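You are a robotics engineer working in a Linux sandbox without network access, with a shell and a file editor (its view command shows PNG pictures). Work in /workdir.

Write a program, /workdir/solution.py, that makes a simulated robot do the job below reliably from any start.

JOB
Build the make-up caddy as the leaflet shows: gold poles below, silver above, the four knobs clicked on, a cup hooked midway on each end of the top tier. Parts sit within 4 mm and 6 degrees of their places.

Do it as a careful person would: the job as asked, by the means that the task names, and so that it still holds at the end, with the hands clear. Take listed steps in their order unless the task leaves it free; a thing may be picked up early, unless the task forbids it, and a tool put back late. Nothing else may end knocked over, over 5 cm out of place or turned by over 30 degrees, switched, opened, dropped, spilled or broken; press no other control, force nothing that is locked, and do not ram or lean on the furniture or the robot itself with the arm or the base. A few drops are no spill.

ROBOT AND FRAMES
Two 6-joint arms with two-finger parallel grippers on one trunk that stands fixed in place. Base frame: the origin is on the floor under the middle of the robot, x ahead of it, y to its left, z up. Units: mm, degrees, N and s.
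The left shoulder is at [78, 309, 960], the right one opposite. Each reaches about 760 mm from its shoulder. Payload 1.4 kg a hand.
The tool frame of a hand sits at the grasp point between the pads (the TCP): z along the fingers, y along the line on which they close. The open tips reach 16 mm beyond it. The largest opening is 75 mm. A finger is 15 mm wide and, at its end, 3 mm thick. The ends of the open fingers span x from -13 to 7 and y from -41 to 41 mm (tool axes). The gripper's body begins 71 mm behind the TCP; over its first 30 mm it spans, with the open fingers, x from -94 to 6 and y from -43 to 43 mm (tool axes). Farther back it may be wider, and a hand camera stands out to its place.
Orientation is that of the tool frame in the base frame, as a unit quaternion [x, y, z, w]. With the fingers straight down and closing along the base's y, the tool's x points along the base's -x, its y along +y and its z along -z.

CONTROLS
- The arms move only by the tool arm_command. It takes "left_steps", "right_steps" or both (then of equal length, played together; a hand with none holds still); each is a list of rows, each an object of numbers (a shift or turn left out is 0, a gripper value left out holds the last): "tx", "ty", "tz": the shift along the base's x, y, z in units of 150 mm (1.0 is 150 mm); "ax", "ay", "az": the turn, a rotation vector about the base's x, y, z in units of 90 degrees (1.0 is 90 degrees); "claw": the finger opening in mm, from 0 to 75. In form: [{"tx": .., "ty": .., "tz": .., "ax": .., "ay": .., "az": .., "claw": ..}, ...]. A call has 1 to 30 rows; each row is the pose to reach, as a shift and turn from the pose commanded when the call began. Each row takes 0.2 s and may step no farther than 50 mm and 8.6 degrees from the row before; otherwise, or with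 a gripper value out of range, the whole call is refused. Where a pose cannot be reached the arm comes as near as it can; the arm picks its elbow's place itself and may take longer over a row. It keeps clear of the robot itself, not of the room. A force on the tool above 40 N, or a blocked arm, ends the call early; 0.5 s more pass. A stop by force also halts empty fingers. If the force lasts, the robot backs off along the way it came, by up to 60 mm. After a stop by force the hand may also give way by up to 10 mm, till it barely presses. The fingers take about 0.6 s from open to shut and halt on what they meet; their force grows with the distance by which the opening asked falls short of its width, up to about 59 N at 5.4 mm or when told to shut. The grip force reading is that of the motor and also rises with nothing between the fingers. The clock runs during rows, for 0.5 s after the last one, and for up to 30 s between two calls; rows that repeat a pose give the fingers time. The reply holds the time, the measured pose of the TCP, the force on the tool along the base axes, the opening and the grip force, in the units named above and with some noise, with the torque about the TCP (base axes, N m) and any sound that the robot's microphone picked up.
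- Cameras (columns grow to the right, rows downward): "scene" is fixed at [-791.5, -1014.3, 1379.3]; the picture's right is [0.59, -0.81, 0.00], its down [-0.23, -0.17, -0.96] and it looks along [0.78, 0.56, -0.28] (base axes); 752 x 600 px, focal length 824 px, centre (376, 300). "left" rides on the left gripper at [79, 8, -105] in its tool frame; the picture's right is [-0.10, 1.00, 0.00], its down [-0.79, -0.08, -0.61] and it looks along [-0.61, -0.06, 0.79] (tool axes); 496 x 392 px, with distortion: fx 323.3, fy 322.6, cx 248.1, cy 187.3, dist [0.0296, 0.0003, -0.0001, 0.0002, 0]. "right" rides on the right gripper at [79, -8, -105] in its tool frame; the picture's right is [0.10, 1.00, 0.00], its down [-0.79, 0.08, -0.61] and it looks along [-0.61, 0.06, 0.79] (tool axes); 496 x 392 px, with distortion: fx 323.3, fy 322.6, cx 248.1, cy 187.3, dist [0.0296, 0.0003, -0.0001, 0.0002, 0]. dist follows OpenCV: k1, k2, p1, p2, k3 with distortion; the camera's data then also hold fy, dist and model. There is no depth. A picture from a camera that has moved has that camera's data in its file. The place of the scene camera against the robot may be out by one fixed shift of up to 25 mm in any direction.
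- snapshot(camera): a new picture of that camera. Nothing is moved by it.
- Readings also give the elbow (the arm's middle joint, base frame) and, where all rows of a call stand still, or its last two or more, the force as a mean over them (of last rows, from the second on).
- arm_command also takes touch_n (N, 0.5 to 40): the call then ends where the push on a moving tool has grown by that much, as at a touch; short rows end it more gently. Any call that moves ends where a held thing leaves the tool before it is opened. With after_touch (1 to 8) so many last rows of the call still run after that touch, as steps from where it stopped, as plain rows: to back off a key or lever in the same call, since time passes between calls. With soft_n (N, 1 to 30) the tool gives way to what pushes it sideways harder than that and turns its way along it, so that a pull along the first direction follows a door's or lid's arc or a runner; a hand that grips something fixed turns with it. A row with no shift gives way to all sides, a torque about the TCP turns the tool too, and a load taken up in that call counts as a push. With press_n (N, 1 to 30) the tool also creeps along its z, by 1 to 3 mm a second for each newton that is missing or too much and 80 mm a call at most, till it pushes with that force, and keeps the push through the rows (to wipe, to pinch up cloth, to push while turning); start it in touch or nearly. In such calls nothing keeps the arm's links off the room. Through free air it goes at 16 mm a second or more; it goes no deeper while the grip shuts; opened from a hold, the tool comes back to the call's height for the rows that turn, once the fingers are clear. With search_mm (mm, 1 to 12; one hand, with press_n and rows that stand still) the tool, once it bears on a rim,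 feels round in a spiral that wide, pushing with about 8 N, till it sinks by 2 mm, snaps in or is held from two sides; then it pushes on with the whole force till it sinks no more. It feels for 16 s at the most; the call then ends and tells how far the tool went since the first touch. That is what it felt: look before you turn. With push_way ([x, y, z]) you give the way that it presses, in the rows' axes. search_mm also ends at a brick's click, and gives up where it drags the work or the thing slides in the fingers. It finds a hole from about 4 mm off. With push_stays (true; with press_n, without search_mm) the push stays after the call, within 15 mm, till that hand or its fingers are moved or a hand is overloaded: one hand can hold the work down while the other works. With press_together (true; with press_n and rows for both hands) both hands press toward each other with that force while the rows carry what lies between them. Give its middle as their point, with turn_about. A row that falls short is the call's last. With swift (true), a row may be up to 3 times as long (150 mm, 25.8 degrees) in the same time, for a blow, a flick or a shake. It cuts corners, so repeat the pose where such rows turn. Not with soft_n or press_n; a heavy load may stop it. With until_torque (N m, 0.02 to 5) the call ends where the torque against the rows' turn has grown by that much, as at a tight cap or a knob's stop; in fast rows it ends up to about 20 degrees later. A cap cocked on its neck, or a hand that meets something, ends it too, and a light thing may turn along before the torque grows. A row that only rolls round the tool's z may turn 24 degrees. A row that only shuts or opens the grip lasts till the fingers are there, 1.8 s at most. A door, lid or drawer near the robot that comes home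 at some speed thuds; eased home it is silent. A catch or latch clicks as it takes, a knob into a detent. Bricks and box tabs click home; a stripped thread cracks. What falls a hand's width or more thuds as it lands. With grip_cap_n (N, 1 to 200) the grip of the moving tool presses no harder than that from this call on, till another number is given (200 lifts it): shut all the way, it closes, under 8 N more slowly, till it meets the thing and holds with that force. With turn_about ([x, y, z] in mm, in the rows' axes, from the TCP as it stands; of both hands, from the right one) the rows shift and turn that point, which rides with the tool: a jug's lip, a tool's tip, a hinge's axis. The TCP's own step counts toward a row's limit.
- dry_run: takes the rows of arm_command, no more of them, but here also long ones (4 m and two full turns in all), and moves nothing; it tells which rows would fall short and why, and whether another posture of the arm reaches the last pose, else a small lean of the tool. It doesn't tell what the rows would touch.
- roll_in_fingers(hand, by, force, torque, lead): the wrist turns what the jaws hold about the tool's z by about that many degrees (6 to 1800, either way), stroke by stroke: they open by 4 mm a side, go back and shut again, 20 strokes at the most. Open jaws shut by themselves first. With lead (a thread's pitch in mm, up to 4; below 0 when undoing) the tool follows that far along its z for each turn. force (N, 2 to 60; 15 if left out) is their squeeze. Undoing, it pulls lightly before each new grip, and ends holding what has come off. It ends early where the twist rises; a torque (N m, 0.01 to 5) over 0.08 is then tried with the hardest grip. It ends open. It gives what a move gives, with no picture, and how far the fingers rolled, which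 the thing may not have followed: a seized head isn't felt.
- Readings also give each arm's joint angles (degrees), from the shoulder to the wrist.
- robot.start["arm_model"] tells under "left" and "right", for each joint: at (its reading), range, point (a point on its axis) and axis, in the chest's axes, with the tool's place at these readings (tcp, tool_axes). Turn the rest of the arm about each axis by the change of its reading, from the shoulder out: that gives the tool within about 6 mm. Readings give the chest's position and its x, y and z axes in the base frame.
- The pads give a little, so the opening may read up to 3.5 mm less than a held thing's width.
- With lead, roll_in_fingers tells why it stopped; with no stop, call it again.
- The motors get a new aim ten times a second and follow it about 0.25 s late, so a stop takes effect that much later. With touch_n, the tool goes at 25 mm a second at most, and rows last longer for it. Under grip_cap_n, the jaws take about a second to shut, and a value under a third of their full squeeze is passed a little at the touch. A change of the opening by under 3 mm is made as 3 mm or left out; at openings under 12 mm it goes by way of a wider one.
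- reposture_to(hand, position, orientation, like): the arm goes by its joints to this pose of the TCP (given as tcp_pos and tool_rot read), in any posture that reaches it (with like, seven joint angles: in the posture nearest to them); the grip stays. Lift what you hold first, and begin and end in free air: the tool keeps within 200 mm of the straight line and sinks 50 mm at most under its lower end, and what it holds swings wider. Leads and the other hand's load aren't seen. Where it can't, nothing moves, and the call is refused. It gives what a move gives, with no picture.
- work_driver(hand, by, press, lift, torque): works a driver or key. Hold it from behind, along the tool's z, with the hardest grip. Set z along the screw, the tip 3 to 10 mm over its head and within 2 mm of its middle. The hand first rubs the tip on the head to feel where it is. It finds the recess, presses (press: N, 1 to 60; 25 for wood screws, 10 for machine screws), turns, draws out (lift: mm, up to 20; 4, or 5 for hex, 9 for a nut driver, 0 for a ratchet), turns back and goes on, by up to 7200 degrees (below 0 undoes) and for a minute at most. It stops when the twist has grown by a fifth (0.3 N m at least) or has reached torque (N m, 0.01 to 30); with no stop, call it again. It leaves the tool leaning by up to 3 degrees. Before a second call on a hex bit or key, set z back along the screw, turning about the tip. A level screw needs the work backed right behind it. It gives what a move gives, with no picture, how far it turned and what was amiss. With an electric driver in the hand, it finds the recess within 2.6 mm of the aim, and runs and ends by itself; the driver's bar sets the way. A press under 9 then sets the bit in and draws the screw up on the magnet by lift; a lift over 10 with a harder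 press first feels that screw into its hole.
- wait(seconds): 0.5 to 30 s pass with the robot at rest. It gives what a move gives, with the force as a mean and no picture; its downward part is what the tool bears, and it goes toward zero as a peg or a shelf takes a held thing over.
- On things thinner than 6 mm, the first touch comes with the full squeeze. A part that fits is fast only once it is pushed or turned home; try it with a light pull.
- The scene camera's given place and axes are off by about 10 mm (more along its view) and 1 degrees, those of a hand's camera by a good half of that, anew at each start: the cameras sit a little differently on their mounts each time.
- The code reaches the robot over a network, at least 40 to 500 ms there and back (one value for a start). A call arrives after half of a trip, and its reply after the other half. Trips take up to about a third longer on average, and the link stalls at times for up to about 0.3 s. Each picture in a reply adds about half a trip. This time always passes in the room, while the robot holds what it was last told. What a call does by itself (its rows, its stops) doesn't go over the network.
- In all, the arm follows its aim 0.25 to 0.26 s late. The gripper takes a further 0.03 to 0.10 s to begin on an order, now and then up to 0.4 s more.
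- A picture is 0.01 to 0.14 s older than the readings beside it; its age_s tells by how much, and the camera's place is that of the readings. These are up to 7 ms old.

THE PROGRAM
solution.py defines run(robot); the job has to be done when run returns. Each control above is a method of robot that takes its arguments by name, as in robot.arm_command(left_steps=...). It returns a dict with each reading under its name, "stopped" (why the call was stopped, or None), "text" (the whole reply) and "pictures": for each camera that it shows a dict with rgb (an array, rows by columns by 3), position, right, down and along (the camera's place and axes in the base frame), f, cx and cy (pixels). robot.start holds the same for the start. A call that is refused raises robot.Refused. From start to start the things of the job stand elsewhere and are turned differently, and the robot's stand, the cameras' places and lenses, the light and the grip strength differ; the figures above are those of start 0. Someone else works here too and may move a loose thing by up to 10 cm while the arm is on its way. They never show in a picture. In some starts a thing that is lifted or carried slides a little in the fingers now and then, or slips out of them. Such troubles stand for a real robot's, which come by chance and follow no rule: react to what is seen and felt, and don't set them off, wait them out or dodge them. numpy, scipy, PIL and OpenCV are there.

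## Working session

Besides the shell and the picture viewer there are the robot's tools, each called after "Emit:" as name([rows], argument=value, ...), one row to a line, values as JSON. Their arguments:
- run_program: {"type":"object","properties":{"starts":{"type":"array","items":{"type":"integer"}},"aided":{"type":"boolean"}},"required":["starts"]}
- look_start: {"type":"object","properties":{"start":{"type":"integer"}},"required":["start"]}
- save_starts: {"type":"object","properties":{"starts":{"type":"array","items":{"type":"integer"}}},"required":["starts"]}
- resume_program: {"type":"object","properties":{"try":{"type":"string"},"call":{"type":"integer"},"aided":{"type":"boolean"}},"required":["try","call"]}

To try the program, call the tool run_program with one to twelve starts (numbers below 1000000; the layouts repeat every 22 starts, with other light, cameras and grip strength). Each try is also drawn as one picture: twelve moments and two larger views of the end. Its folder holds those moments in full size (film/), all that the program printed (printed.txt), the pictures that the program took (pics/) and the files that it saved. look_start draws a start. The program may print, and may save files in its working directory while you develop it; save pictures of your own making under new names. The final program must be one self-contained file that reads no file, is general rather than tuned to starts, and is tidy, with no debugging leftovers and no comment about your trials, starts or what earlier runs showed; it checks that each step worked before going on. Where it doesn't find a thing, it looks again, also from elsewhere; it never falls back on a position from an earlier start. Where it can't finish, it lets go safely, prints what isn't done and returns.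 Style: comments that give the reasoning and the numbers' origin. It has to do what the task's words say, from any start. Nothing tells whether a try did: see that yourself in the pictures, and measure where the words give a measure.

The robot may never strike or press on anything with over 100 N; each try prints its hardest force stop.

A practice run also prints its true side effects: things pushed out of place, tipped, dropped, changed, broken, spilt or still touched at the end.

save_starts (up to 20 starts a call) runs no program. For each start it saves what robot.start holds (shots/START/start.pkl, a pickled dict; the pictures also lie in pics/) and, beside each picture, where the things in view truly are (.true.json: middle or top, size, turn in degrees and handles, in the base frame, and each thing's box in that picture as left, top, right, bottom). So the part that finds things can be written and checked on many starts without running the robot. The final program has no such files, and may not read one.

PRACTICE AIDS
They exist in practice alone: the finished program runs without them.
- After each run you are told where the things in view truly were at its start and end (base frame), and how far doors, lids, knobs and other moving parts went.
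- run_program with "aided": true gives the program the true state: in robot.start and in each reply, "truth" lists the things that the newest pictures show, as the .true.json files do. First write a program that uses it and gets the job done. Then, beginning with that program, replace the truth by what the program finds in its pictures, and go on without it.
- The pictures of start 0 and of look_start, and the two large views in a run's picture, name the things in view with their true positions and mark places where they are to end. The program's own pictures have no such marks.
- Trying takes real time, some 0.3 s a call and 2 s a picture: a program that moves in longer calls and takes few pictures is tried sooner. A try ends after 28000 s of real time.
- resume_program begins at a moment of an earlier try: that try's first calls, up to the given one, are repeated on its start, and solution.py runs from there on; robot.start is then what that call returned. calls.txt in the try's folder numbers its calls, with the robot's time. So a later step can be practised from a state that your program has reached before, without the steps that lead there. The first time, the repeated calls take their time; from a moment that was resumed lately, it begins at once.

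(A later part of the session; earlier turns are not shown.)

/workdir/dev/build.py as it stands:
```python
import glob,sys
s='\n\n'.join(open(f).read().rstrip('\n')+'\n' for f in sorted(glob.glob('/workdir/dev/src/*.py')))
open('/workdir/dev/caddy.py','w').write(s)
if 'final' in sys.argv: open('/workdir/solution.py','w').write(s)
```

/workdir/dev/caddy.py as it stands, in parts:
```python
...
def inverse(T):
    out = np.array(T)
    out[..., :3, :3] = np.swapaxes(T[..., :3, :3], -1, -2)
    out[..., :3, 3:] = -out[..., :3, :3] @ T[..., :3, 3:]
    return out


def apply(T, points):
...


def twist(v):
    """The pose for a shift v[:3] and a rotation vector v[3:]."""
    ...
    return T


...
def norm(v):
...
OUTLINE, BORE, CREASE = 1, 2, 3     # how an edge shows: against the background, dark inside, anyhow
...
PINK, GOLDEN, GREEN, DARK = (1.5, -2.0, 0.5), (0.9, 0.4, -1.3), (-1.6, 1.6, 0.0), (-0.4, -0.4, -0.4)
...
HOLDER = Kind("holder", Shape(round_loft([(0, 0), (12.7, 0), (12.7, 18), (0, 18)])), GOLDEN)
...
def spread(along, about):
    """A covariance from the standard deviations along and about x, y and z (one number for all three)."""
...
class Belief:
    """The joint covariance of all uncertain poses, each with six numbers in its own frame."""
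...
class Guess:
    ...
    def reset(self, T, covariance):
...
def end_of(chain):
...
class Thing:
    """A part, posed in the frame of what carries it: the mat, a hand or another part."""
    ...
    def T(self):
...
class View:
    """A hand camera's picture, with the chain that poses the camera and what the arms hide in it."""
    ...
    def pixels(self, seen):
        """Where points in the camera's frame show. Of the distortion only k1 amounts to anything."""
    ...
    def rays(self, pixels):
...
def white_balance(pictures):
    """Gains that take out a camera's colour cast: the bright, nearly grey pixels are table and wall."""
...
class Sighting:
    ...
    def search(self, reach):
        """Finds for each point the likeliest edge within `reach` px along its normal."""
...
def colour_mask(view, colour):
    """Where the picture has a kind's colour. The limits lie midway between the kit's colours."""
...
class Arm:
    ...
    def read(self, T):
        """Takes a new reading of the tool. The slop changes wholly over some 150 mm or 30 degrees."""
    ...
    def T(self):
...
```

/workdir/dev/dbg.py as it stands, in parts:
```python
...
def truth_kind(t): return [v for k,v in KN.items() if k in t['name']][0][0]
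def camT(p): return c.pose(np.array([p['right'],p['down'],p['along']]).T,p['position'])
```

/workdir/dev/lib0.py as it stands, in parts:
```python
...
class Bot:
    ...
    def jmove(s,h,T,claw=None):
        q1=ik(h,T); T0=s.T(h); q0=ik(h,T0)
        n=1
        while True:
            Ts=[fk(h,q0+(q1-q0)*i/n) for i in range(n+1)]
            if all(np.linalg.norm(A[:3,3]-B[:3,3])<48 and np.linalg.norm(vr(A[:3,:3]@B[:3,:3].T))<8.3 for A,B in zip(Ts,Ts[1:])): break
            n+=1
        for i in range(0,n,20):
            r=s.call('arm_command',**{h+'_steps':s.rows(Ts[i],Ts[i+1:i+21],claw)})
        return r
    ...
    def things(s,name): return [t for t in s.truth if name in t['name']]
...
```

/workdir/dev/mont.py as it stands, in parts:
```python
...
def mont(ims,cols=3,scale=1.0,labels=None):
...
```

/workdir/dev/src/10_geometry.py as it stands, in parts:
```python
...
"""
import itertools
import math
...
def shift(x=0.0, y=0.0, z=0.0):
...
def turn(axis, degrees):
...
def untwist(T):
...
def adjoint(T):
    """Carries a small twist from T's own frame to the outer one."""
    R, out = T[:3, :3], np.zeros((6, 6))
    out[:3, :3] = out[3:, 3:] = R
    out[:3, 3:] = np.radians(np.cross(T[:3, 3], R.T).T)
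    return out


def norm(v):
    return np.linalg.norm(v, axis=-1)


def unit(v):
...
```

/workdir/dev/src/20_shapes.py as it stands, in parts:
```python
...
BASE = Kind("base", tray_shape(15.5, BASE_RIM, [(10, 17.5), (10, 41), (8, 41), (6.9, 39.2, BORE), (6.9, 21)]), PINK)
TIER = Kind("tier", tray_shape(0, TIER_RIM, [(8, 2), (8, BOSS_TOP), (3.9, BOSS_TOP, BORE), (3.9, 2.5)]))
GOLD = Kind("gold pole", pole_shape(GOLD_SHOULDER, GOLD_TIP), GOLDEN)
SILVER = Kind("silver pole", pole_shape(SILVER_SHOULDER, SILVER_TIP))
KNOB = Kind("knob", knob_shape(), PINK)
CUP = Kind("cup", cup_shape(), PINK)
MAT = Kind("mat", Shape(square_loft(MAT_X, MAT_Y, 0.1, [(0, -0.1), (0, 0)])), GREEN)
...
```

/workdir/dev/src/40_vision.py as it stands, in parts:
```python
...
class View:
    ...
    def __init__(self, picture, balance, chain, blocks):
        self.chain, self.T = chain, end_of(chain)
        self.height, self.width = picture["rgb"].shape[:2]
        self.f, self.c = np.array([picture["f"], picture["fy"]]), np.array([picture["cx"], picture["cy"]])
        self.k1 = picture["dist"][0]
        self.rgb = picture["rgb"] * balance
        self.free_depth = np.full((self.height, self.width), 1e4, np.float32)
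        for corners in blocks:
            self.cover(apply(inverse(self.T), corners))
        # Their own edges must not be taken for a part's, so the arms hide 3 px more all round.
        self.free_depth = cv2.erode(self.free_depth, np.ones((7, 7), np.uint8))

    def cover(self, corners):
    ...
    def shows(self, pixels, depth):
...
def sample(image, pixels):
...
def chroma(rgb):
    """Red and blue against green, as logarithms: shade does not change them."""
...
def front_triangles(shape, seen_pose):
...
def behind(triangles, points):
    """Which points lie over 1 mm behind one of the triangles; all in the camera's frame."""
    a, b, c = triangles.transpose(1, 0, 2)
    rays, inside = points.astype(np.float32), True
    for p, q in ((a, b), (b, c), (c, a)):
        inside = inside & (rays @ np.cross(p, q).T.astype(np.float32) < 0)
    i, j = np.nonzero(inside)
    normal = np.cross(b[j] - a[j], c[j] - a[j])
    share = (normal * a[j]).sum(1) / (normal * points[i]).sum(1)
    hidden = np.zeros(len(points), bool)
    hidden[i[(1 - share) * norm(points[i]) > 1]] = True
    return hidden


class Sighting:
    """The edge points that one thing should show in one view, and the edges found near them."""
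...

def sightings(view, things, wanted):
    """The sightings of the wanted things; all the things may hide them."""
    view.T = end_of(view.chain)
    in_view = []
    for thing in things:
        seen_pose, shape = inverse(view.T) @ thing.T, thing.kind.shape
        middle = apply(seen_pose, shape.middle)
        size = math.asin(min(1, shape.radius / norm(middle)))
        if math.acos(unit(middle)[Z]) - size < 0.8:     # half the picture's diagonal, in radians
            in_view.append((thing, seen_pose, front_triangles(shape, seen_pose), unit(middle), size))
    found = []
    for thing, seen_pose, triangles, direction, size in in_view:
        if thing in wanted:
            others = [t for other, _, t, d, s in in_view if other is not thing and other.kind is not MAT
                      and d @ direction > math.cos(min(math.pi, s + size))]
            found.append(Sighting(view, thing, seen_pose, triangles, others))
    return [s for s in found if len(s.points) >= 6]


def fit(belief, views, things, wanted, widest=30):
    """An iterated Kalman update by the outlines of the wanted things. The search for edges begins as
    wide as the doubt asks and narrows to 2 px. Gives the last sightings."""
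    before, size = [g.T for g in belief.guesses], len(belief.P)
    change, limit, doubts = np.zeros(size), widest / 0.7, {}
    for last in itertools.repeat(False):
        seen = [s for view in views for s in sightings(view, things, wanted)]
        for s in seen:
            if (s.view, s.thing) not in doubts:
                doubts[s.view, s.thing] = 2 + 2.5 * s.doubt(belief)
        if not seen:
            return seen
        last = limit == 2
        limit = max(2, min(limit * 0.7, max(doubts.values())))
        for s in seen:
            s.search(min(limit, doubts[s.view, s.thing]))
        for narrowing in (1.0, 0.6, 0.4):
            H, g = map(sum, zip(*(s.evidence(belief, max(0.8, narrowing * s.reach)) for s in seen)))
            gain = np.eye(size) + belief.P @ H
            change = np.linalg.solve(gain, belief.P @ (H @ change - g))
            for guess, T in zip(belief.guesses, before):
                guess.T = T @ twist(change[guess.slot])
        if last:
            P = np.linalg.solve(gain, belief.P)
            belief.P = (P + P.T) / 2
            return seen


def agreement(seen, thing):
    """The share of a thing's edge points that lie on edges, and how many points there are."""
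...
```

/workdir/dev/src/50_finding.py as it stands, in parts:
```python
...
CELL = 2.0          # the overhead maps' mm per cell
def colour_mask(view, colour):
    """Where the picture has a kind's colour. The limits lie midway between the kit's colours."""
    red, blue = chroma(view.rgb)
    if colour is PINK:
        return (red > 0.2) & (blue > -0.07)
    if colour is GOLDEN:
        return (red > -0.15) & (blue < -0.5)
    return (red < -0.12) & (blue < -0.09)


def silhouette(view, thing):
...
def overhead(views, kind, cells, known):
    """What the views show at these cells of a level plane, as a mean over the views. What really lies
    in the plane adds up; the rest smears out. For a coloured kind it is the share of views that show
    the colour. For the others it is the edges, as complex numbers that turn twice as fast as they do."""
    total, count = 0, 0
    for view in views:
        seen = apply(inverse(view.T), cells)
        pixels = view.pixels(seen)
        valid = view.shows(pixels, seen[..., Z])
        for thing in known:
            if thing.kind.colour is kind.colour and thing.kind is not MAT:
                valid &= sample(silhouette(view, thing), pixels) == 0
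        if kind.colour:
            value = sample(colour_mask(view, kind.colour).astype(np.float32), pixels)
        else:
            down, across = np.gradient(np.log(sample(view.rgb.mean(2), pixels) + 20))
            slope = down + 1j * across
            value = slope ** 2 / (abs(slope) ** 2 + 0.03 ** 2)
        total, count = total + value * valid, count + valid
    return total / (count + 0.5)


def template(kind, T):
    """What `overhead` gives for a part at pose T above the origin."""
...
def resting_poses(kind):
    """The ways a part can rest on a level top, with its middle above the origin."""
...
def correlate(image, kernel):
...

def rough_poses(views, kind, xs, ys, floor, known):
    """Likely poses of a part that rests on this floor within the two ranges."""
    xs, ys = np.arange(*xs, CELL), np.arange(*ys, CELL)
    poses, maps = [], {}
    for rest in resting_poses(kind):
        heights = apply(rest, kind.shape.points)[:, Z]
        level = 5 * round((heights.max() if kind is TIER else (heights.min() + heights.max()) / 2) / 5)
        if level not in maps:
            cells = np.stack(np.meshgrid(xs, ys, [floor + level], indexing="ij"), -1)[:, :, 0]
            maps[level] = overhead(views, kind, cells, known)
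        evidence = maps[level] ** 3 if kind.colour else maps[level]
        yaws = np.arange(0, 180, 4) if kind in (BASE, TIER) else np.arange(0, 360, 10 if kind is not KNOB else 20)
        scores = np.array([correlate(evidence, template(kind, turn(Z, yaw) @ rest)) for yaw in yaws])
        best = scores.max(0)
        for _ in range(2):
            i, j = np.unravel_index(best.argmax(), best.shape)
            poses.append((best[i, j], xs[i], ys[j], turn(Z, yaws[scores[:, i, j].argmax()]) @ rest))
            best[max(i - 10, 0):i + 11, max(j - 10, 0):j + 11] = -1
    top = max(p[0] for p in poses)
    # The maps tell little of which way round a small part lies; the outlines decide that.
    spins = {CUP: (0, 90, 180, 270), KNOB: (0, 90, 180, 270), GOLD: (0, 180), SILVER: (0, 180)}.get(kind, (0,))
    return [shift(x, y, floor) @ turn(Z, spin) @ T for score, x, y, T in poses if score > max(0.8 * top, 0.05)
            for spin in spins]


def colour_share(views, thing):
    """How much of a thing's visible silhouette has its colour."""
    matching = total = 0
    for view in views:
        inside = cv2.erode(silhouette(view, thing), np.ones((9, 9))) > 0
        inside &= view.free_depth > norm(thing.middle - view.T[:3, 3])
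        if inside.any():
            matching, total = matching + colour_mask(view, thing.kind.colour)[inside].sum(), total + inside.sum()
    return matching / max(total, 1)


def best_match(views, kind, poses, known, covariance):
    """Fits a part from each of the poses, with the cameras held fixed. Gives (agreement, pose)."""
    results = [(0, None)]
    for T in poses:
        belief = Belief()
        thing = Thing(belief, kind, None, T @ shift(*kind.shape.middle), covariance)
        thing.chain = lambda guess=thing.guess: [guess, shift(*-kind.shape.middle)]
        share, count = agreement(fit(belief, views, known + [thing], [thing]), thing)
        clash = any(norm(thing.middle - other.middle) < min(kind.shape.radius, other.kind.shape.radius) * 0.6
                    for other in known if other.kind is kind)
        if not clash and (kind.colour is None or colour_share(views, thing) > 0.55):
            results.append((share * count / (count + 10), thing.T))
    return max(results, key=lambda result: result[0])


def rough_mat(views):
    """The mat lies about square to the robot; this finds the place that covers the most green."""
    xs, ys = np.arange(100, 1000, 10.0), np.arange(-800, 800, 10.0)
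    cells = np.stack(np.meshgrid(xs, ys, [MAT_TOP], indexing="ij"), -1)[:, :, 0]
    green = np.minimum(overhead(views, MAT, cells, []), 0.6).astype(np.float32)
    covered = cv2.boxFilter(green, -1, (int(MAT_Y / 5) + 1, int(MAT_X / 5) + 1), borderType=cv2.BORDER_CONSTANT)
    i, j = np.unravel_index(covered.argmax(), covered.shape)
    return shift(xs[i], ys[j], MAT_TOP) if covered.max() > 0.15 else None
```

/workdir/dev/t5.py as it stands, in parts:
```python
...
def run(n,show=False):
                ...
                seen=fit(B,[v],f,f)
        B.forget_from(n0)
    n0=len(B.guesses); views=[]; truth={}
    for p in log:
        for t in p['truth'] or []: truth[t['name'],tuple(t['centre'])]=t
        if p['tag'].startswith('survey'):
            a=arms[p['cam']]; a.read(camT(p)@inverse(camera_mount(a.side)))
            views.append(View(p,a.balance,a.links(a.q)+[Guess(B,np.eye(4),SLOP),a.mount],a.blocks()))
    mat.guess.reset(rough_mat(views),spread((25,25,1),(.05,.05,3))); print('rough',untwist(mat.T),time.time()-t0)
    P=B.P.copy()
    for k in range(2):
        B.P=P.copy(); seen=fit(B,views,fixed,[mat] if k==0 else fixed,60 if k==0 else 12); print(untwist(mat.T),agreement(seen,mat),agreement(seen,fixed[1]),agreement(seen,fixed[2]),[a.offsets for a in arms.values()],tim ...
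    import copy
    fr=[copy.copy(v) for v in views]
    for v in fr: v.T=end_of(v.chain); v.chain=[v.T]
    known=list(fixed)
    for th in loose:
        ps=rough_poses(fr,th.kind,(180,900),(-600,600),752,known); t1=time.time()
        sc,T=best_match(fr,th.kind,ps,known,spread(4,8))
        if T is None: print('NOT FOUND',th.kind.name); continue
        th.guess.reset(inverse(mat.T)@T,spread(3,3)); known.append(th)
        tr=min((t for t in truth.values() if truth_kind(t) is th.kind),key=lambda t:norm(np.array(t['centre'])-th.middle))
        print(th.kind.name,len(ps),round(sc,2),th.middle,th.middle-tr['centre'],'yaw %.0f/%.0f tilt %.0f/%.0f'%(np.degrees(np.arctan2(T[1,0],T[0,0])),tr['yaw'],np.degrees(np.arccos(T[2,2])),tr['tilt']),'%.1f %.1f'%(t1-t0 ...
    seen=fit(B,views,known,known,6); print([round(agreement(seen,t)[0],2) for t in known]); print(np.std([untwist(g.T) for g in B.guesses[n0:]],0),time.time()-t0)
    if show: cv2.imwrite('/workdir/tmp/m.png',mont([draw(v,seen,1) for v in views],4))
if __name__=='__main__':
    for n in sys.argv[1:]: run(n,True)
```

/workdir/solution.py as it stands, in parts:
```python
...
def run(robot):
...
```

```bash
cd /workdir/dev; python3 - <<'E'
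p='src/40_vision.py'; s=open(p).read()
s=s.replace("""        for corners in blocks:
            self.cover(apply(inverse(self.T), corners))
""","""        for corners in blocks:
            if norm(corners.mean(0) - self.T[:3, 3]) > 35:          # not this camera's own housing
                self.cover(apply(inverse(self.T), corners))
"""); open(p,'w').write(s)
E
python3 build.py; OMP_NUM_THREADS=1 python3 t5.py 3
```

```text
rough [490.  60. 754.   0.   0.   0.] 0.4865603446960449
[503.92  63.67 753.87   0.01   0.03   3.66] (0.7364317805202892, 1234) (0.0, 0) (0.0, 0) [array([ 0.58,  0.04, -1.6 ,  1.89,  0.13, -0.31]), array([ 0.49, -0.51, -1.21, -0.32,  0.42, -2.8 ])] 1.4054572582244873
[505.26  61.89 754.47   0.01   0.12   3.44] (0.7406870971243645, 1239) (0.7708333333333334, 240) (0.9349242192115227, 137) [array([ 0.38, -0.27, -0.64,  0.96,  0.13, -0.41]), array([ 0.49, -0.81, -0.31, -1.05,  0.27, -2.99])] 3.329159736633301
base 1 0.7 [507.17  51.76 782.08] [2.17 4.76 7.08] yaw 104/104 tilt 1/0 4.2 4.6
tier 1 0.8 [ 624.06 -184.57  765.74] [ 4.06  5.43 -1.26] yaw 99/-81 tilt 0/0 6.2 6.6
tier 2 0.82 [660.17 261.75 764.86] [-1.83  6.75 -1.14] yaw 14/-167 tilt 5/4 8.1 8.8
cup 32 0.82 [ 461.74 -163.54  776.1 ] [3.74 4.46 0.1 ] yaw -153/116 tilt 1/0 10.7 19.0
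cup 20 0.73 [632.03 138.71 776.5 ] [0.03 6.71 0.5 ] yaw 151/61 tilt 2/0 21.0 26.9
knob 8 0.67 [384.54 -16.76 762.27] [ 2.54  3.24 -1.73] yaw 39/-148 tilt 82/83 27.9 29.3
knob 12 0.73 [ 334.05 -140.35  755.23] [ -47.95 -120.35   -8.77] yaw 22/-148 tilt 81/83 30.4 32.7
knob 8 0.6 [405.22 451.54 757.7 ] [-3.78  3.54  3.7 ] yaw -164/108 tilt 94/82 33.8 35.4
knob 12 0.79 [450.25 312.13 764.26] [-1.75  5.13  0.26] yaw 128/-32 tilt 85/83 36.5 38.9
[0.91, 0.76, 0.93, 0.91, 0.8, 0.89, 0.96, 0.74, 0.91, 0.94, 0.75, 0.92, 1.0, 0.93, 0.9, 0.91, 0.89, 0.82, 0.72, 0.81, 0.69, 0.85]
[0.9  0.71 0.38 0.24 0.12 0.12] 41.69391226768494
```

View /workdir/tmp/m.png

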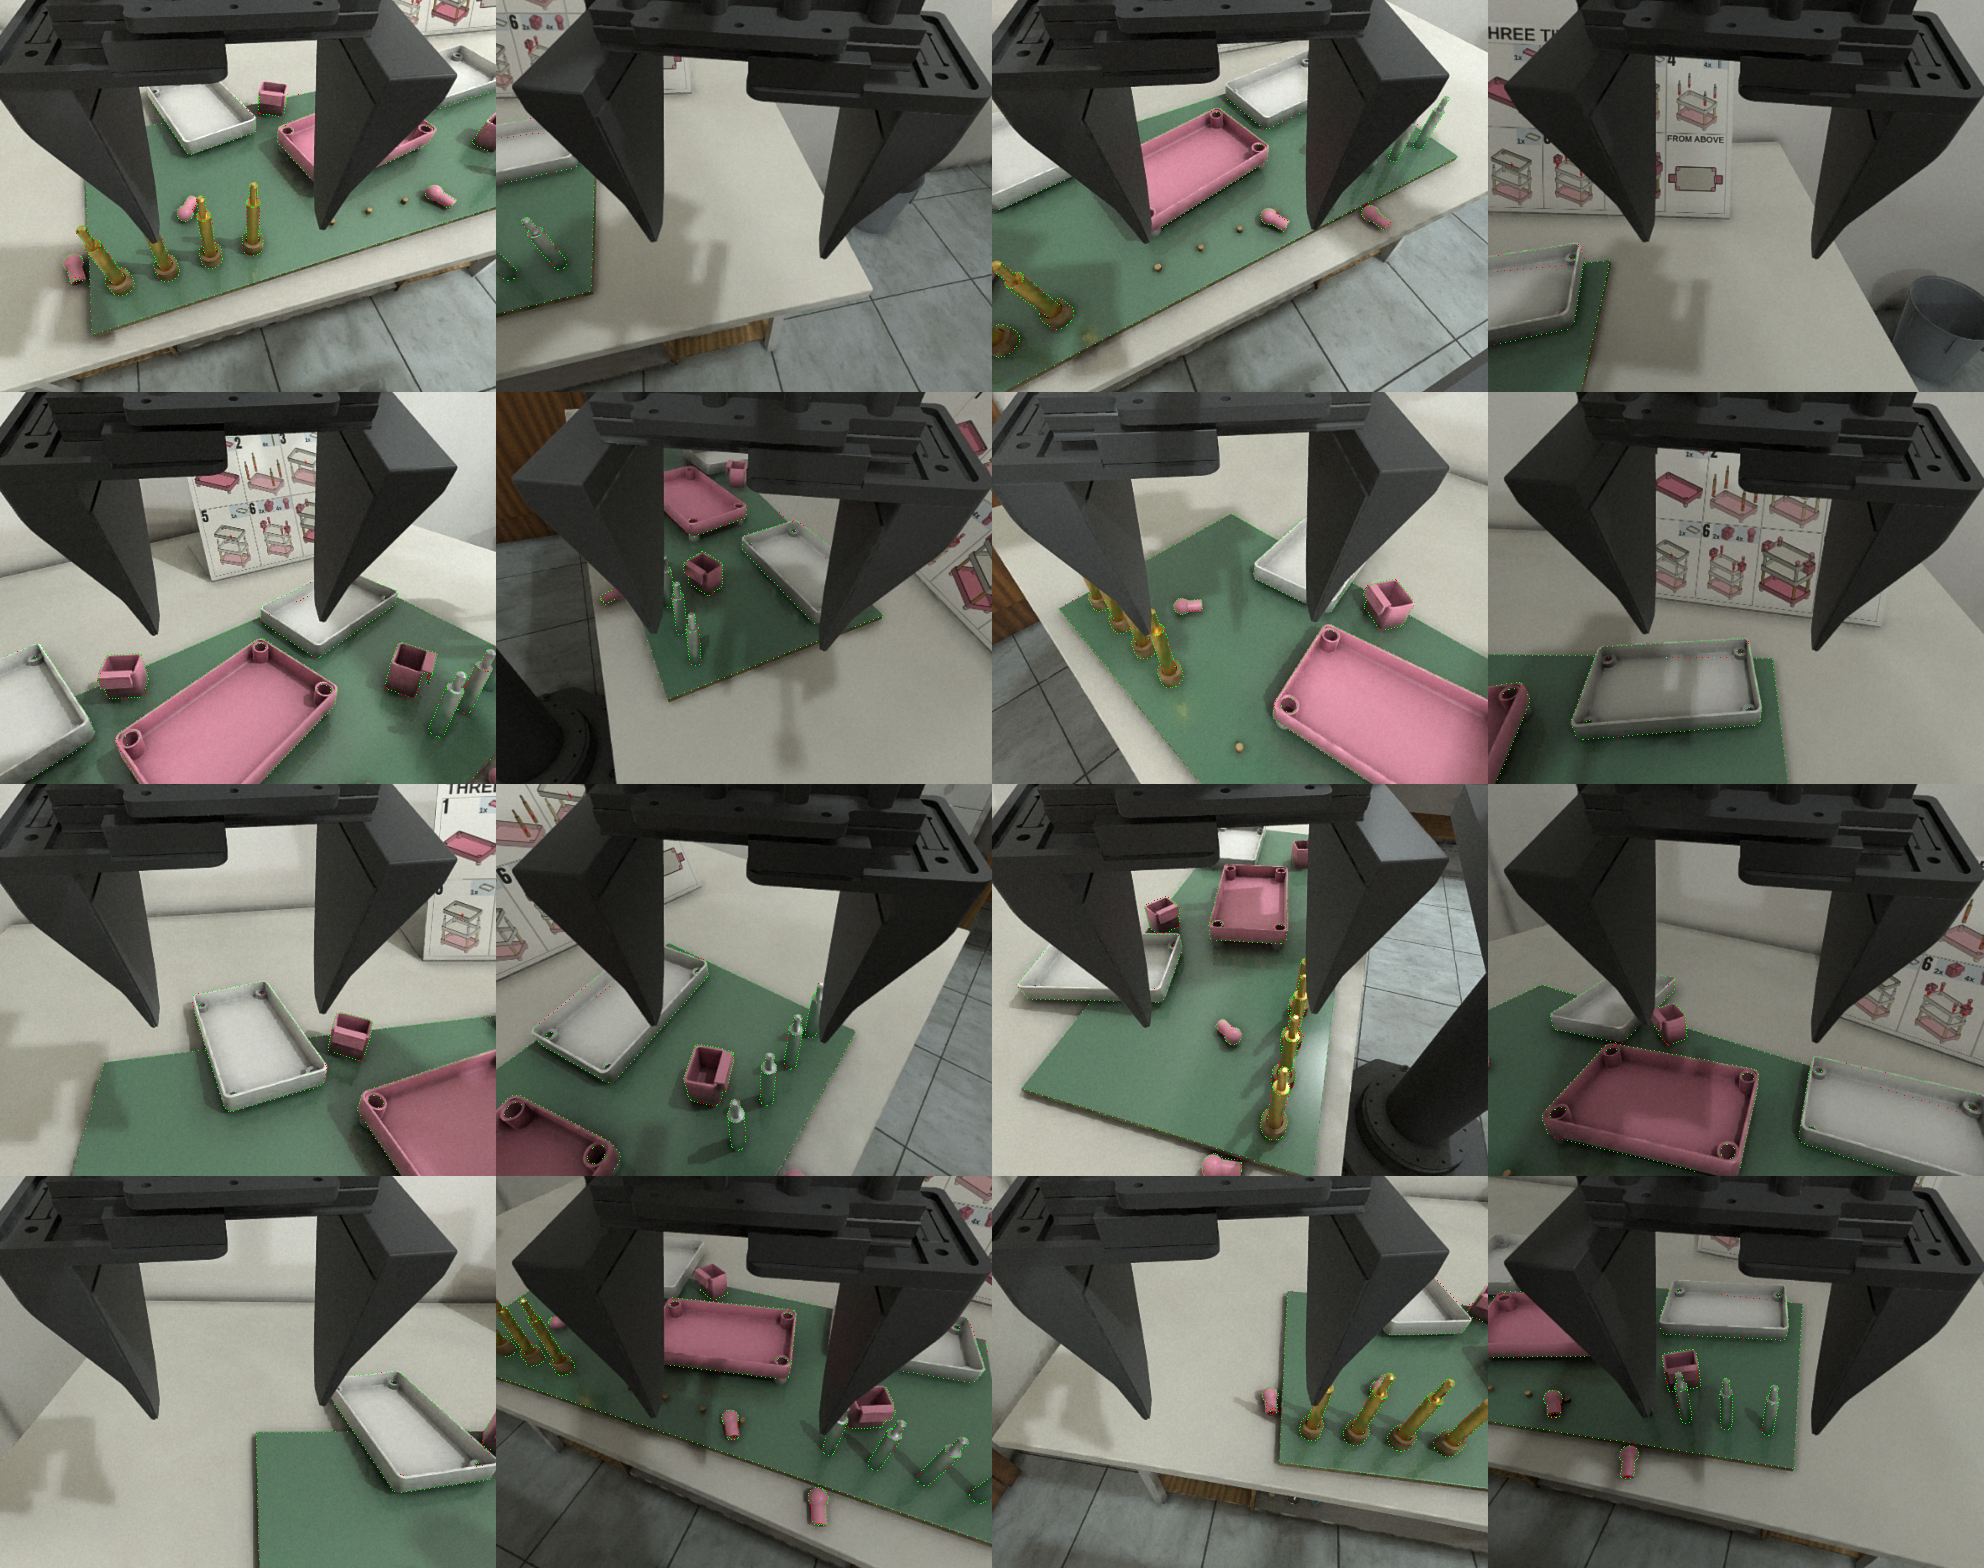

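```bash
cd /workdir/dev; cat > /tmp/a.py <<'E'
import sys,glob; sys.path.insert(0,'/workdir/dev')
from dbg import *
from caddy import *
ims=[]
for d in glob.glob('/workdir/runs/00[456]_start*'):
  log=pickle.load(open(d+'/log.pkl','rb'))
  for p in log:
    if p['cam']=='scene': continue
    v=View(p,white_balance([p]),[np.eye(4)],[]); m=colour_mask(v,PINK).astype(np.uint8)
    n,lab,st,ce=cv2.connectedComponentsWithStats(m)
    for t in p['truth'] or []:
        if 'knob' in t['name']:
            s=apply(inverse(camT(p)),t['centre']); px=v.pixels(s)
            if s[2]<210:
                k=1+np.argmin(norm(ce[1:]-px)) if n>1 else 0
                if k and norm(ce[k]-px)<40 and st[k,4]<6000:
                    ims.append((s[2],cv2.rotate(cv2.resize(cv2.getRectSubPix(p['rgb'][...,::-1].copy(),(90,90),tuple(ce[k])),None,fx=3,fy=3,interpolation=cv2.INTER_CUBIC),cv2.ROTATE_180)))
ims.sort(key=lambda x:x[0]); print([round(i[0]) for i in ims])
cv2.imwrite('/workdir/tmp/m.png',mont([i[1] for i in ims[:10]],5))
E
OMP_NUM_THREADS=1 python3 /tmp/a.py
```

```text
[208]
```

View /workdir/tmp/m.png

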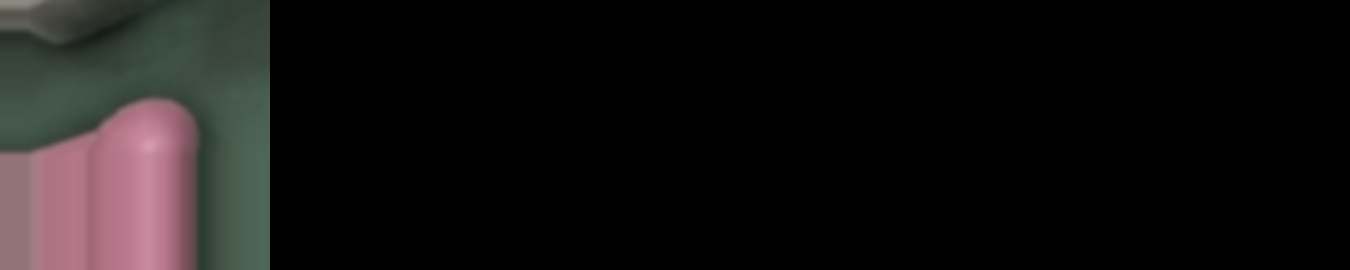

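```bash
cd /workdir/dev; OMP_NUM_THREADS=1 python3 -c "
import cProfile,pstats,t5,io,contextlib
with contextlib.redirect_stdout(io.StringIO()): cProfile.run('t5.run(3)','/tmp/p')
pstats.Stats('/tmp/p').sort_stats('cumtime').print_stats(22)" | tail -28 | cut -c1-150
```

```text
   Ordered by: cumulative time
   List reduced from 363 to 22 due to restriction <22>

   ncalls  tottime  percall  cumtime  percall filename:lineno(function)
        1    0.000    0.000   57.833   57.833 {built-in method builtins.exec}
        1    0.001    0.001   57.832   57.832 <string>:1(<module>)
        1    0.013    0.013   57.831   57.831 /workdir/dev/t5.py:3(run)
      103    0.859    0.008   42.152    0.409 /workdir/dev/caddy.py:593(fit)
        9    0.004    0.000   34.516    3.835 /workdir/dev/caddy.py:745(best_match)
    12620    1.187    0.000   28.966    0.002 /workdir/dev/caddy.py:574(sightings)
        9    0.059    0.007   13.631    1.515 /workdir/dev/caddy.py:709(rough_poses)
    11096    1.107    0.000   11.627    0.001 /workdir/dev/caddy.py:489(__init__)
    22383    0.032    0.000    8.434    0.000 /workdir/dev/caddy.py:610(<genexpr>)
    19938    1.288    0.000    8.397    0.000 /workdir/dev/caddy.py:559(evidence)
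   153518    2.658    0.000    7.715    0.000 /workdir/dev/caddy.py:467(front_triangles)
    22192    1.979    0.000    7.673    0.000 /workdir/dev/caddy.py:472(behind)
     7285    0.126    0.000    7.509    0.001 {built-in method builtins.sum}
      639    0.004    0.000    6.807    0.011 /workdir/dev/caddy.py:703(correlate)
     1368    0.009    0.000    6.722    0.005 /workdir/dev/caddy.py:705(<genexpr>)
    20798    0.367    0.000    6.632    0.000 /workdir/dev/caddy.py:544(geometry)
      729    6.517    0.009    6.517    0.009 {filter2D}
       14    0.219    0.016    6.287    0.449 /workdir/dev/caddy.py:651(overhead)
   686489    0.516    0.000    3.797    0.000 /workdir/dev/caddy.py:89(norm)
    86367    0.340    0.000    3.666    0.000 /workdir/dev/caddy.py:81(adjoint)
```

```bash
cd /workdir/dev; python3 - <<'E'
p='src/10_geometry.py'; s=open(p).read()
s=s.replace("np.cross(T[:3, 3], R.T).T","cross(T[:3, 3], R.T).T")
s=s.replace('''def norm(v):
    return np.linalg.norm(v, axis=-1)
''','''def cross(a, b):
    return a[..., [Y, Z, X]] * b[..., [Z, X, Y]] - a[..., [Z, X, Y]] * b[..., [Y, Z, X]]


def norm(v):
    return np.sqrt((v * v).sum(-1))
''')
open(p,'w').write(s)
p='src/20_shapes.py'; s=open(p).read(); s=s.replace("np.cross","cross"); open(p,'w').write(s)
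p='src/40_vision.py'; s=open(p).read(); s=s.replace("np.cross","cross")
a=s.index("def sightings"); b=s.index("def fit(")
s=s[:a]+'''def sightings(view, things, wanted):
    """The sightings of the wanted things; `things` maps all that may hide them to their poses."""
    view.T = end_of(view.chain)
    order, seen_poses = list(things), inverse(view.T) @ np.array(list(things.values()))
    middles = np.array([apply(T, thing.kind.shape.middle) for thing, T in zip(order, seen_poses)])
    sizes = np.arcsin(np.minimum(1, [thing.kind.shape.radius for thing in order] / norm(middles)))
    triangles = functools.cache(lambda k: front_triangles(order[k].kind.shape, seen_poses[k]))
    found = []
    for k in np.flatnonzero(np.arccos(unit(middles)[:, Z]) - sizes < 0.8):      # half the picture's diagonal
        if order[k] in wanted:
            near = np.flatnonzero(np.arccos(unit(middles) @ unit(middles[k])) < sizes + sizes[k])
            others = [triangles(j) for j in near if j != k and order[j].kind is not MAT]
            found.append(Sighting(view, order[k], seen_poses[k], triangles(k), others))
    return [s for s in found if len(s.points) >= 6]


'''+s[b:]
s=s.replace("""    for last in itertools.repeat(False):
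        seen = [s for view in views for s in sightings(view, things, wanted)]
""","""    while True:
        poses = {thing: thing.T for thing in things}
        seen = [s for view in views for s in sightings(view, poses, wanted)]
""")
s=s.replace("""        self.rgb = picture["rgb"] * balance
""","""        self.rgb = picture["rgb"] * balance
        self.chroma = chroma(self.rgb)
""")
open(p,'w').write(s)
p='src/10_geometry.py'; s=open(p).read(); s=s.replace("import itertools","import copy\nimport functools\nimport itertools"); open(p,'w').write(s)
p='src/50_finding.py'; s=open(p).read()
s=s.replace("red, blue = chroma(view.rgb)","red, blue = view.chroma")
s=s.replace("""        for thing in known:
            if thing.kind.colour is kind.colour and thing.kind is not MAT:
                valid &= sample(silhouette(view, thing), pixels) == 0
""","""        alike = [silhouette(view, thing) for thing in known if thing.kind.colour is kind.colour]
        if alike:
            valid &= sample(np.max(alike, 0), pixels) == 0
""")
a=s.index("def rough_poses"); b=s.index("def colour_share")
s=s[:a]+'''def rough_poses(views, kind, xs, ys, floor, known):
    """Yields the likeliest places of a part that rests on this floor within the two ranges, each
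    as a list of poses to try."""
    xs, ys, rests = np.arange(*xs, CELL), np.arange(*ys, CELL), resting_poses(kind)
    yaws = np.arange(0, 180, 4 if kind in (BASE, TIER) else 10)
    scores, best_yaws, maps = [], [], {}
    for rest in rests:
        heights = apply(rest, kind.shape.points)[:, Z]
        level = 8 * round((heights.max() if kind is TIER else (heights.min() + heights.max()) / 2) / 8)
        if level not in maps:
            cells = np.stack(np.meshgrid(xs, ys, [floor + level], indexing="ij"), -1)[:, :, 0]
            maps[level] = overhead(views, kind, cells, known) ** (3 if kind.colour else 1)
        by_yaw = np.array([correlate(maps[level], template(kind, turn(Z, yaw) @ rest)) for yaw in yaws])
        scores.append(by_yaw.max(0))
        best_yaws.append(yaws[by_yaw.argmax(0)])
    # The maps tell little of which way round a small part lies; the outlines decide that.
    spins = (0,) if kind in (BASE, TIER) else (0, 180) if kind in (GOLD, SILVER) else (0, 90, 180, 270)
    best, gap = np.max(scores, 0), int(0.8 * kind.shape.radius / CELL)
    while best.max() > 0.05:
        i, j = np.unravel_index(best.argmax(), best.shape)
        yield [shift(xs[i], ys[j], floor) @ turn(Z, yaw[i, j] + spin) @ rest
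               for rest, score, yaw in zip(rests, scores, best_yaws) if score[i, j] > 0.6 * best[i, j]
               for spin in spins]
        best[max(i - gap, 0):i + gap + 1, max(j - gap, 0):j + gap + 1] = 0


'''+s[b:]
a=s.index("def best_match"); b=s.index("def rough_mat")
s=s[:a]+'''def match(views, kind, T, known, covariance):
    """Fits a part from pose T on, with the cameras held fixed. Gives (agreement, pose)."""
    belief, middle = Belief(), shift(*kind.shape.middle)
    pivot = Thing(belief, kind, None, T @ middle, covariance)
    thing = Thing(belief, kind, pivot, inverse(middle), spread(0, 0))
    share, count = agreement(fit(belief, views, known + [thing], [thing]), thing)
    clash = any(norm(thing.middle - other.middle) < 0.6 * kind.shape.radius for other in known if other.kind is kind)
    if clash or (kind.colour and colour_share(views, thing) < 0.55):
        return 0, thing.T
    return share * count / (count + 10), thing.T


def best_match(views, kind, poses, known, covariance):
    """Tries all the poses on the three nearest views that show the place, and the best two on eight."""
    def distance(view):
        seen = apply(inverse(view.T) @ poses[0], kind.shape.middle)
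        return norm(seen) + 1000 * (not view.shows(view.pixels(seen), seen[Z]))

    views = [copy.copy(view) for view in sorted(views, key=distance)[:8]]
    for view in views:
        view.chain = [view.T]
    for count in (3, 8):
        results = sorted((match(views[:count], kind, T, known, covariance) for T in poses), key=lambda r: -r[0])
        poses = [T for _, T in results[:2]]
    return results[0]


'''+s[b:]
open(p,'w').write(s)
p='t5.py'; s=open(p).read()
a=s.index("    import copy"); b=s.index("    seen=fit(B,views,known,known,6)")
s=s[:a]+'''    known=list(fixed)
    for kind in (BASE,TIER,CUP,KNOB):
        todo=[t for t in loose if t.kind is kind]
        for ps in itertools.islice(rough_poses(views,kind,(180,900),(-600,600),752,known),len(todo)+3):
            sc,T=best_match(views,kind,ps,known,spread(4,8))
            if sc<.45: print('  rejected',kind.name,round(sc,2),T[:3,3]); continue
            th=todo.pop(); th.guess.reset(inverse(mat.T)@T,spread(3,3)); known.append(th)
            tr=min((t for t in truth.values() if truth_kind(t) is th.kind),key=lambda t:norm(np.array(t['centre'])-th.middle))
            print(' ',th.kind.name,len(ps),round(sc,2),th.middle.round(),(th.middle-tr['centre']).round(),'yaw %.0f/%.0f tilt %.0f/%.0f'%(np.degrees(np.arctan2(T[1,0],T[0,0])),tr['yaw'],np.degrees(np.arccos(T[2,2])),tr['tilt']),'%.1f'%(time.time()-t0))
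            if not todo: break
        if todo: print('NOT FOUND',kind.name)
'''+s[b:]
s=s.replace("    if show:","    pickle.dump(([(v.T,v.rgb.astype(np.float16),v.free_depth.astype(np.float16)) for v in views],[(t.kind.name,t.T) for t in known]),open(f'/workdir/tmp/sv{n}.pkl','wb'))\n    if show:")
s=s.replace("; print('rough',untwist(mat.T),time.time()-t0)","").replace("print(untwist(mat.T),agreement(seen,mat),agreement(seen,fixed[1]),agreement(seen,fixed[2]),[a.offsets for a in arms.values()],time.time()-t0)","k and print(n,untwist(mat.T),'%.2f'%agreement(seen,mat)[0],*[a.offsets for a in arms.values()])")
open(p,'w').write(s)
E
python3 build.py; export OMP_NUM_THREADS=1; (python3 t5.py 1 2 3 6 7 > /tmp/o1 2>&1 &  python3 t5.py 8 10 11 16 17 > /tmp/o2 2>&1; wait); cat /tmp/o1 /tmp/o2
```

```text
1 [451.77 -85.15 754.28  -0.01   0.09  -2.41] 0.63 [-1.05 -0.68 -0.25 -0.79  0.26 -0.64] [-0.05 -0.43 -0.25  0.86 -1.55  0.61]
  base 1 0.65 [497. -88. 784.] [-1. -6.  9.] yaw 88/-92 tilt 1/0 4.5
  tier 1 0.83 [ 525. -354.  766.] [-4. -6. -1.] yaw 88/-92 tilt 1/0 6.5
  tier 1 0.73 [590. 150. 764.] [ 3. -5. -3.] yaw 92/92 tilt 2/0 6.7
  cup 20 0.69 [418.  59. 776.] [ 1. -5. -0.] yaw -130/140 tilt 3/0 9.4
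  cup 20 0.81 [ 412. -335.  776.] [-3. -5.  0.] yaw 108/18 tilt 2/0 10.7
  knob 8 0.6 [457. 224. 765.] [ 1. -6.  1.] yaw 145/154 tilt 92/83 12.2
  knob 4 0.57 [ 615. -180.  761.] [-5. -9.  3.] yaw -161/7 tilt 71/110 12.5
  knob 8 0.73 [ 269. -354.  757.] [-351. -183.   -1.] yaw 53/7 tilt 102/110 13.0
  knob 4 0.53 [686. -21. 754.] [ 1. -9. -1.] yaw 47/51 tilt 90/83 13.3
[0.78, 0.79, 0.93, 1.0, 0.69, 0.89, 0.98, 0.7, 0.88, 0.92, 0.75, 0.89, 0.92, 0.92, 0.85, 0.9, 0.9, 0.9, 0.7, 0.6, 0.8, 0.71]
[0.8  0.75 0.65 0.21 0.12 0.14] 15.996324300765991
2 [422.12 -12.46 754.46  -0.03   0.08  -1.89] 0.51 [-0.8  -0.46 -0.59 -3.26 -0.38  4.42] [-0.93 -0.54 -0.53 -1.22 -0.68 -0.88]
Traceback (most recent call last):
  File "/workdir/dev/t5.py", line 43, in <module>
    for n in sys.argv[1:]: run(n,True)
                           ~~~^^^^^^^^
  File "/workdir/dev/t5.py", line 35, in run
    tr=min((t for t in truth.values() if truth_kind(t) is th.kind),key=lambda t:norm(np.array(t['centre'])-th.middle))
  File "/workdir/dev/t5.py", line 35, in <genexpr>
    tr=min((t for t in truth.values() if truth_kind(t) is th.kind),key=lambda t:norm(np.array(t['centre'])-th.middle))
                                         ~~~~~~~~~~^^^
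  File "/workdir/dev/dbg.py", line 16, in truth_kind
    def truth_kind(t): return [v for k,v in KN.items() if k in t['name']][0][0]
                              ~~~~~~~~~~~~~~~~~~~~~~~~~~~~~~~~~~~~~~~~~~~^^^
IndexError: list index out of range
8 [595.65 -40.04 755.     0.03   0.11  -0.56] 0.70 [-1.94 -0.65 -0.43 -1.49  2.31  3.5 ] [-0.99  0.21 -1.33  2.25 -1.16 -2.42]
  base 1 0.72 [622. -71. 783.] [  1. -13.   8.] yaw 169/-9 tilt 1/0 4.9
  tier 1 0.81 [ 696. -323.  765.] [ -3. -14.  -2.] yaw 106/-72 tilt 1/0 6.9
  tier 1 0.59 [630. -67. 774.] [-69. 242.   7.] yaw 169/-72 tilt 5/0 7.2
  cup 20 0.87 [ 554. -272.  777.] [ -4. -12.   1.] yaw 30/-59 tilt 1/0 10.1
  cup 20 0.65 [564. 293. 776.] [ 10. -12.   0.] yaw -162/107 tilt 92/0 11.5
  knob 8 0.77 [ 428. -173.  762.] [-80.  -7.  -2.] yaw 15/164 tilt 60/83 12.9
  knob 8 0.61 [443. 222. 759.] [ 8. -1. -5.] yaw -180/-68 tilt 31/83 13.4
  knob 8 0.64 [ 507. -177.  765.] [ -1. -11.   1.] yaw -2/164 tilt 80/83 13.9
  knob 8 0.77 [596. 167. 765.] [  7. -12.   1.] yaw 171/-29 tilt 86/83 14.4
[0.87, 0.91, 0.91, 0.97, 0.87, 0.92, 0.96, 0.9, 0.96, 0.94, 0.95, 0.93, 0.97, 0.84, 0.88, 0.62, 0.91, 0.68, 0.86, 0.69, 0.7, 0.86]
[0.93 0.68 0.49 0.16 0.1  0.07] 17.291638374328613
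10 [ 468.   -115.    754.58   -0.02    0.1    -2.42] 0.68 [-0.9  -0.61 -0.23  1.46  0.14 -1.17] [-0.11 -0.96  0.34  1.64 -0.71  2.92]
  base 1 0.75 [ 471. -127.  783.] [-7. -4.  8.] yaw 69/-111 tilt 1/0 4.5
  tier 1 0.72 [ 543. -384.  766.] [-8. -5. -1.] yaw 88/-92 tilt 2/0 6.4
  tier 1 0.85 [596. 114. 767.] [-7. -4.  0.] yaw 158/-21 tilt 1/0 6.7
  cup 20 0.87 [304. 134. 774.] [-7. -2.  1.] yaw -101/169 tilt 15/16 9.1
  cup 20 0.84 [ 397. -379.  778.] [-9. -4.  2.] yaw 76/-14 tilt 1/0 10.3
  knob 8 0.71 [435.  96. 763.] [-7. -3. -1.] yaw 65/-113 tilt 72/83 11.7
  knob 8 0.6 [ 448. -294.  758.] [ -4. -10.  -6.] yaw -92/119 tilt 10/83 12.2
  knob 8 0.74 [ 323. -249.  765.] [-129.   35.    1.] yaw 154/119 tilt 86/83 12.6
  knob 8 0.56 [329. -97. 763.] [-7. -3. -1.] yaw -44/138 tilt 74/83 13.0
[0.94, 0.79, 0.91, 0.97, 0.71, 0.87, 0.97, 0.8, 0.89, 0.99, 0.79, 0.89, 0.89, 0.88, 0.92, 0.94, 0.91, 0.89, 0.74, 0.65, 0.77, 0.67]
[0.75 0.83 0.42 0.21 0.14 0.12] 15.58116102218628
11 [ 572.89 -125.33  754.74    0.02    0.13   -2.01] 0.74 [-1.01 -0.28 -0.63  1.   -0.17 -3.76] [-0.52  0.21 -1.    2.73 -0.99 -2.35]
  base 1 0.73 [ 593. -123.  783.] [-5. -7.  8.] yaw 67/-113 tilt 2/0 4.8
  tier 1 0.84 [ 650. -394.  765.] [-8. -7. -2.] yaw 88/-91 tilt 0/0 6.7
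  tier 1 0.84 [693. 188. 767.] [-2. -7.  0.] yaw 9/9 tilt 1/0 7.0
  cup 20 0.84 [ 502. -414.  777.] [-8. -5.  1.] yaw 52/-36 tilt 0/0 9.9
  cup 20 0.84 [536. 151. 777.] [-2. -5.  1.] yaw -128/142 tilt 0/0 11.5
  knob 8 0.64 [ 548. -265.  764.] [-7. -6.  0.] yaw 92/-106 tilt 76/83 13.0
  knob 8 0.72 [658.  25. 764.] [-3. -7.  0.] yaw -166/16 tilt 83/83 13.5
  knob 8 0.66 [ 434. -219.  765.] [-7. -4.  1.] yaw 52/-145 tilt 83/83 14.0
  rejected knob 0.41 [673.89   1.81 759.64]
  knob 8 0.46 [ 553. -277.  761.] [ -2. -18.  -3.] yaw 156/-106 tilt 77/83 14.8
[0.94, 0.82, 0.92, 0.93, 0.87, 0.9, 0.95, 0.87, 0.9, 0.91, 0.8, 0.92, 0.91, 0.82, 0.89, 0.92, 0.91, 0.85, 0.86, 0.86, 0.7, 0.43]
[0.95 0.79 0.39 0.22 0.13 0.11] 17.94026255607605
16 [ 445.51 -120.17  754.26    0.01    0.1    -4.03] 0.62 [-2.31 -0.63 -0.45 -0.89  0.48  0.41] [-1.85  0.03 -0.22  3.78 -0.08  1.63]
  base 1 0.65 [ 453. -148.  784.] [ -9. -16.   9.] yaw 75/77 tilt 0/0 4.3
  tier 1 0.64 [ 534. -423.  766.] [-18. -18.  -1.] yaw 97/-81 tilt 1/0 6.2
  tier 1 0.75 [568. 124. 767.] [ -1. -18.  -0.] yaw 95/-83 tilt 2/0 6.5
  cup 20 0.78 [427. 182. 777.] [  1. -14.   1.] yaw 16/-72 tilt 2/0 9.2
  cup 20 0.82 [ 406. -377.  778.] [-16. -14.   2.] yaw -81/-169 tilt 1/0 10.4
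  knob 8 0.62 [ 410. -314.  765.] [-15. -14.   1.] yaw -124/91 tilt 82/83 11.8
  knob 8 0.47 [ 582. -158.  758.] [157. 142.  -6.] yaw -70/91 tilt 3/83 12.3
  knob 4 0.53 [711. -16. 754.] [ -3. -24.  -1.] yaw 18/-120 tilt 88/83 12.6
  knob 4 0.69 [262. 124. 756.] [-1. -8.  1.] yaw -15/47 tilt 86/83 12.9
[0.96, 0.69, 0.89, 0.97, 0.79, 0.84, 0.97, 0.7, 0.86, 0.83, 0.75, 0.87, 0.84, 0.87, 0.83, 0.86, 0.93, 0.86, 0.63, 0.63, 0.72, 0.74]
[0.75 0.92 0.54 0.2  0.17 0.12] 15.494216203689575
17 [604.36 -56.77 754.94  -0.     0.14  -2.89] 0.73 [-0.95 -0.62 -0.45 -3.07  0.16 -1.27] [-0.07 -0.12 -1.38 -0.37 -1.91 -1.08]
  base 1 0.86 [632. -23. 784.] [12. -8.  9.] yaw 125/-54 tilt 0/0 4.6
  tier 1 0.71 [ 674. -283.  765.] [ 8. -9. -2.] yaw 78/79 tilt 1/0 6.5
  tier 1 0.89 [767. 218. 768.] [ 15. -10.   1.] yaw 47/47 tilt 2/0 6.7
  cup 20 0.79 [ 551. -364.  778.] [ 6. -8.  2.] yaw -95/176 tilt 1/0 9.4
  cup 20 0.67 [566. 243. 777.] [16. -8.  1.] yaw 172/84 tilt 89/0 10.9
  knob 8 0.65 [604. 121. 764.] [15. -8.  0.] yaw -15/165 tilt 76/83 12.3
  knob 8 0.66 [ 450. -149.  763.] [10. -7. -1.] yaw -75/117 tilt 73/83 12.8
  knob 8 0.72 [ 557. -261.  765.] [ 8. -8.  1.] yaw 120/-50 tilt 85/83 13.4
  knob 4 0.7 [434. 164. 756.] [15. -4.  1.] yaw -40/-106 tilt 84/83 13.6
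[0.94, 0.9, 0.9, 0.88, 0.86, 0.89, 0.93, 0.85, 0.9, 0.94, 0.86, 0.87, 0.88, 0.89, 0.8, 0.94, 0.82, 0.69, 0.68, 0.71, 0.8, 0.75]
[0.78 0.76 0.37 0.21 0.1  0.08] 16.558083295822144
```

```bash
cd /workdir/dev; cat > t6.py <<'E'
from dbg import *
from caddy import *
import glob
from scipy.optimize import least_squares
KIND={k.name:k for k in (BASE,TIER,GOLD,SILVER,CUP,KNOB,MAT,HOLDER)}
def load(n):
    vs,th=pickle.load(open(f'/workdir/tmp/sv{n}.pkl','rb')); B=Belief(); views=[]
    for T,rgb,fd in vs:
        v=View(dict(rgb=rgb.astype(np.float32),f=323.3,fy=322.6,cx=248.1,cy=187.3,dist=[.0296]),np.float32(1),[T],[]); v.free_depth=fd.astype(np.float32); views.append(v)
    return B,views,[Thing(B,KIND[k],None,T,spread(0,0)) for k,T in th]
if __name__=='__main__':
  D=[]
  for n in (1,3,8,10,11,16,17):
    B,views,th=load(n); poses={t:t.T for t in th}
    for k in th:
        if k.kind is KNOB and abs(k.T[2,2])<.35:
            ss=[s for v in views for s in sightings(v,poses,[k]) if s.depth.mean()<380]
            O=[];R=[]
            for s in ss:
                s.search(4); m=(s.weights>.9)&(s.shows_as==OUTLINE); M=inverse(k.T)@s.view.T
                R.append(unit(s.view.rays(s.found[m]))@M[:3,:3].T); O.append(np.tile(M[:3,3],(m.sum(),1)))
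            if len(ss)>=3: D.append((np.concatenate(O),np.concatenate(R)))
  print(len(D))
  def res(x,O,R,d):
    T=twist(np.r_[x,0]); o=apply(T,O)-[0,0,18]; r=R@T[:3,:3].T; t0=-(o*r).sum(1)
    P=o[:,None]+(t0[:,None]+np.arange(-20,20,.25))[...,None]*r[:,None]+[0,0,18]
    rho=np.hypot(P[...,0],P[...,1]); z=P[...,2]
    a=rho-d[1]+d[3]; b=-z+d[3]; cyl=np.where(z<d[2],np.hypot(np.maximum(a,0),np.maximum(b,0))+np.minimum(np.maximum(a,b),0)-d[3],99)
    sd=np.minimum(np.hypot(rho,z-d[2])-d[0],cyl); k=sd.argmin(1); i=np.arange(len(k))
    return sd[i,k],z[i,k]
  d=np.array([10.5,7.5,25.5,.5]); xs=[np.zeros(5) for _ in D]
  for it in range(5):
    xs=[least_squares(lambda x:res(x,*o,d)[0],x,loss='cauchy',f_scale=.6,max_nfev=8).x for x,o in zip(xs,D)]
    d=least_squares(lambda d:np.concatenate([res(x,*o,d)[0] for x,o in zip(xs,D)]),d,loss='cauchy',f_scale=.6,max_nfev=5).x; print(d)
  r,z=np.concatenate([res(x,*o,d) for x,o in zip(xs,D)],1)
  print([(a,round(np.median(r[(z>a)&(z<=a+3)]),2)) for a in range(-3,36,3)],np.median(abs(r)))
E
OMP_NUM_THREADS=1 python3 t6.py; grep -A12 -m1 'ball knob' ../shots/0/pics/*scene.true.json | tr -d ' \n' | cut -c1-300
```

```text
{"time_s":0.0,"things":[{"name":"pinkcaddybase","centre":[559.0,-17.0,775.0],"size":[200.0,120.0,42.0],"yaw":168.0,"tilt":0,"foot_top_z":[754.0,796.0],"box":[356,317,416,358]},{"name":"whitecaddytier","centre":[675.0,277.0,767.0],"size":[200.0,120.0,26.0],"yaw":86.0,"tilt":0,"foot_top_z":[754.0,780.Traceback (most recent call last):
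  File "/workdir/dev/t6.py", line 14, in <module>
    B,views,th=load(n); poses={t:t.T for t in th}
               ~~~~^^^
  File "/workdir/dev/t6.py", line 7, in load
    vs,th=pickle.load(open(f'/workdir/tmp/sv{n}.pkl','rb')); B=Belief(); views=[]
                      ~~~~^^^^^^^^^^^^^^^^^^^^^^^^^^^^^^^^
FileNotFoundError: [Errno 2] No such file or directory: '/workdir/tmp/sv3.pkl'
```

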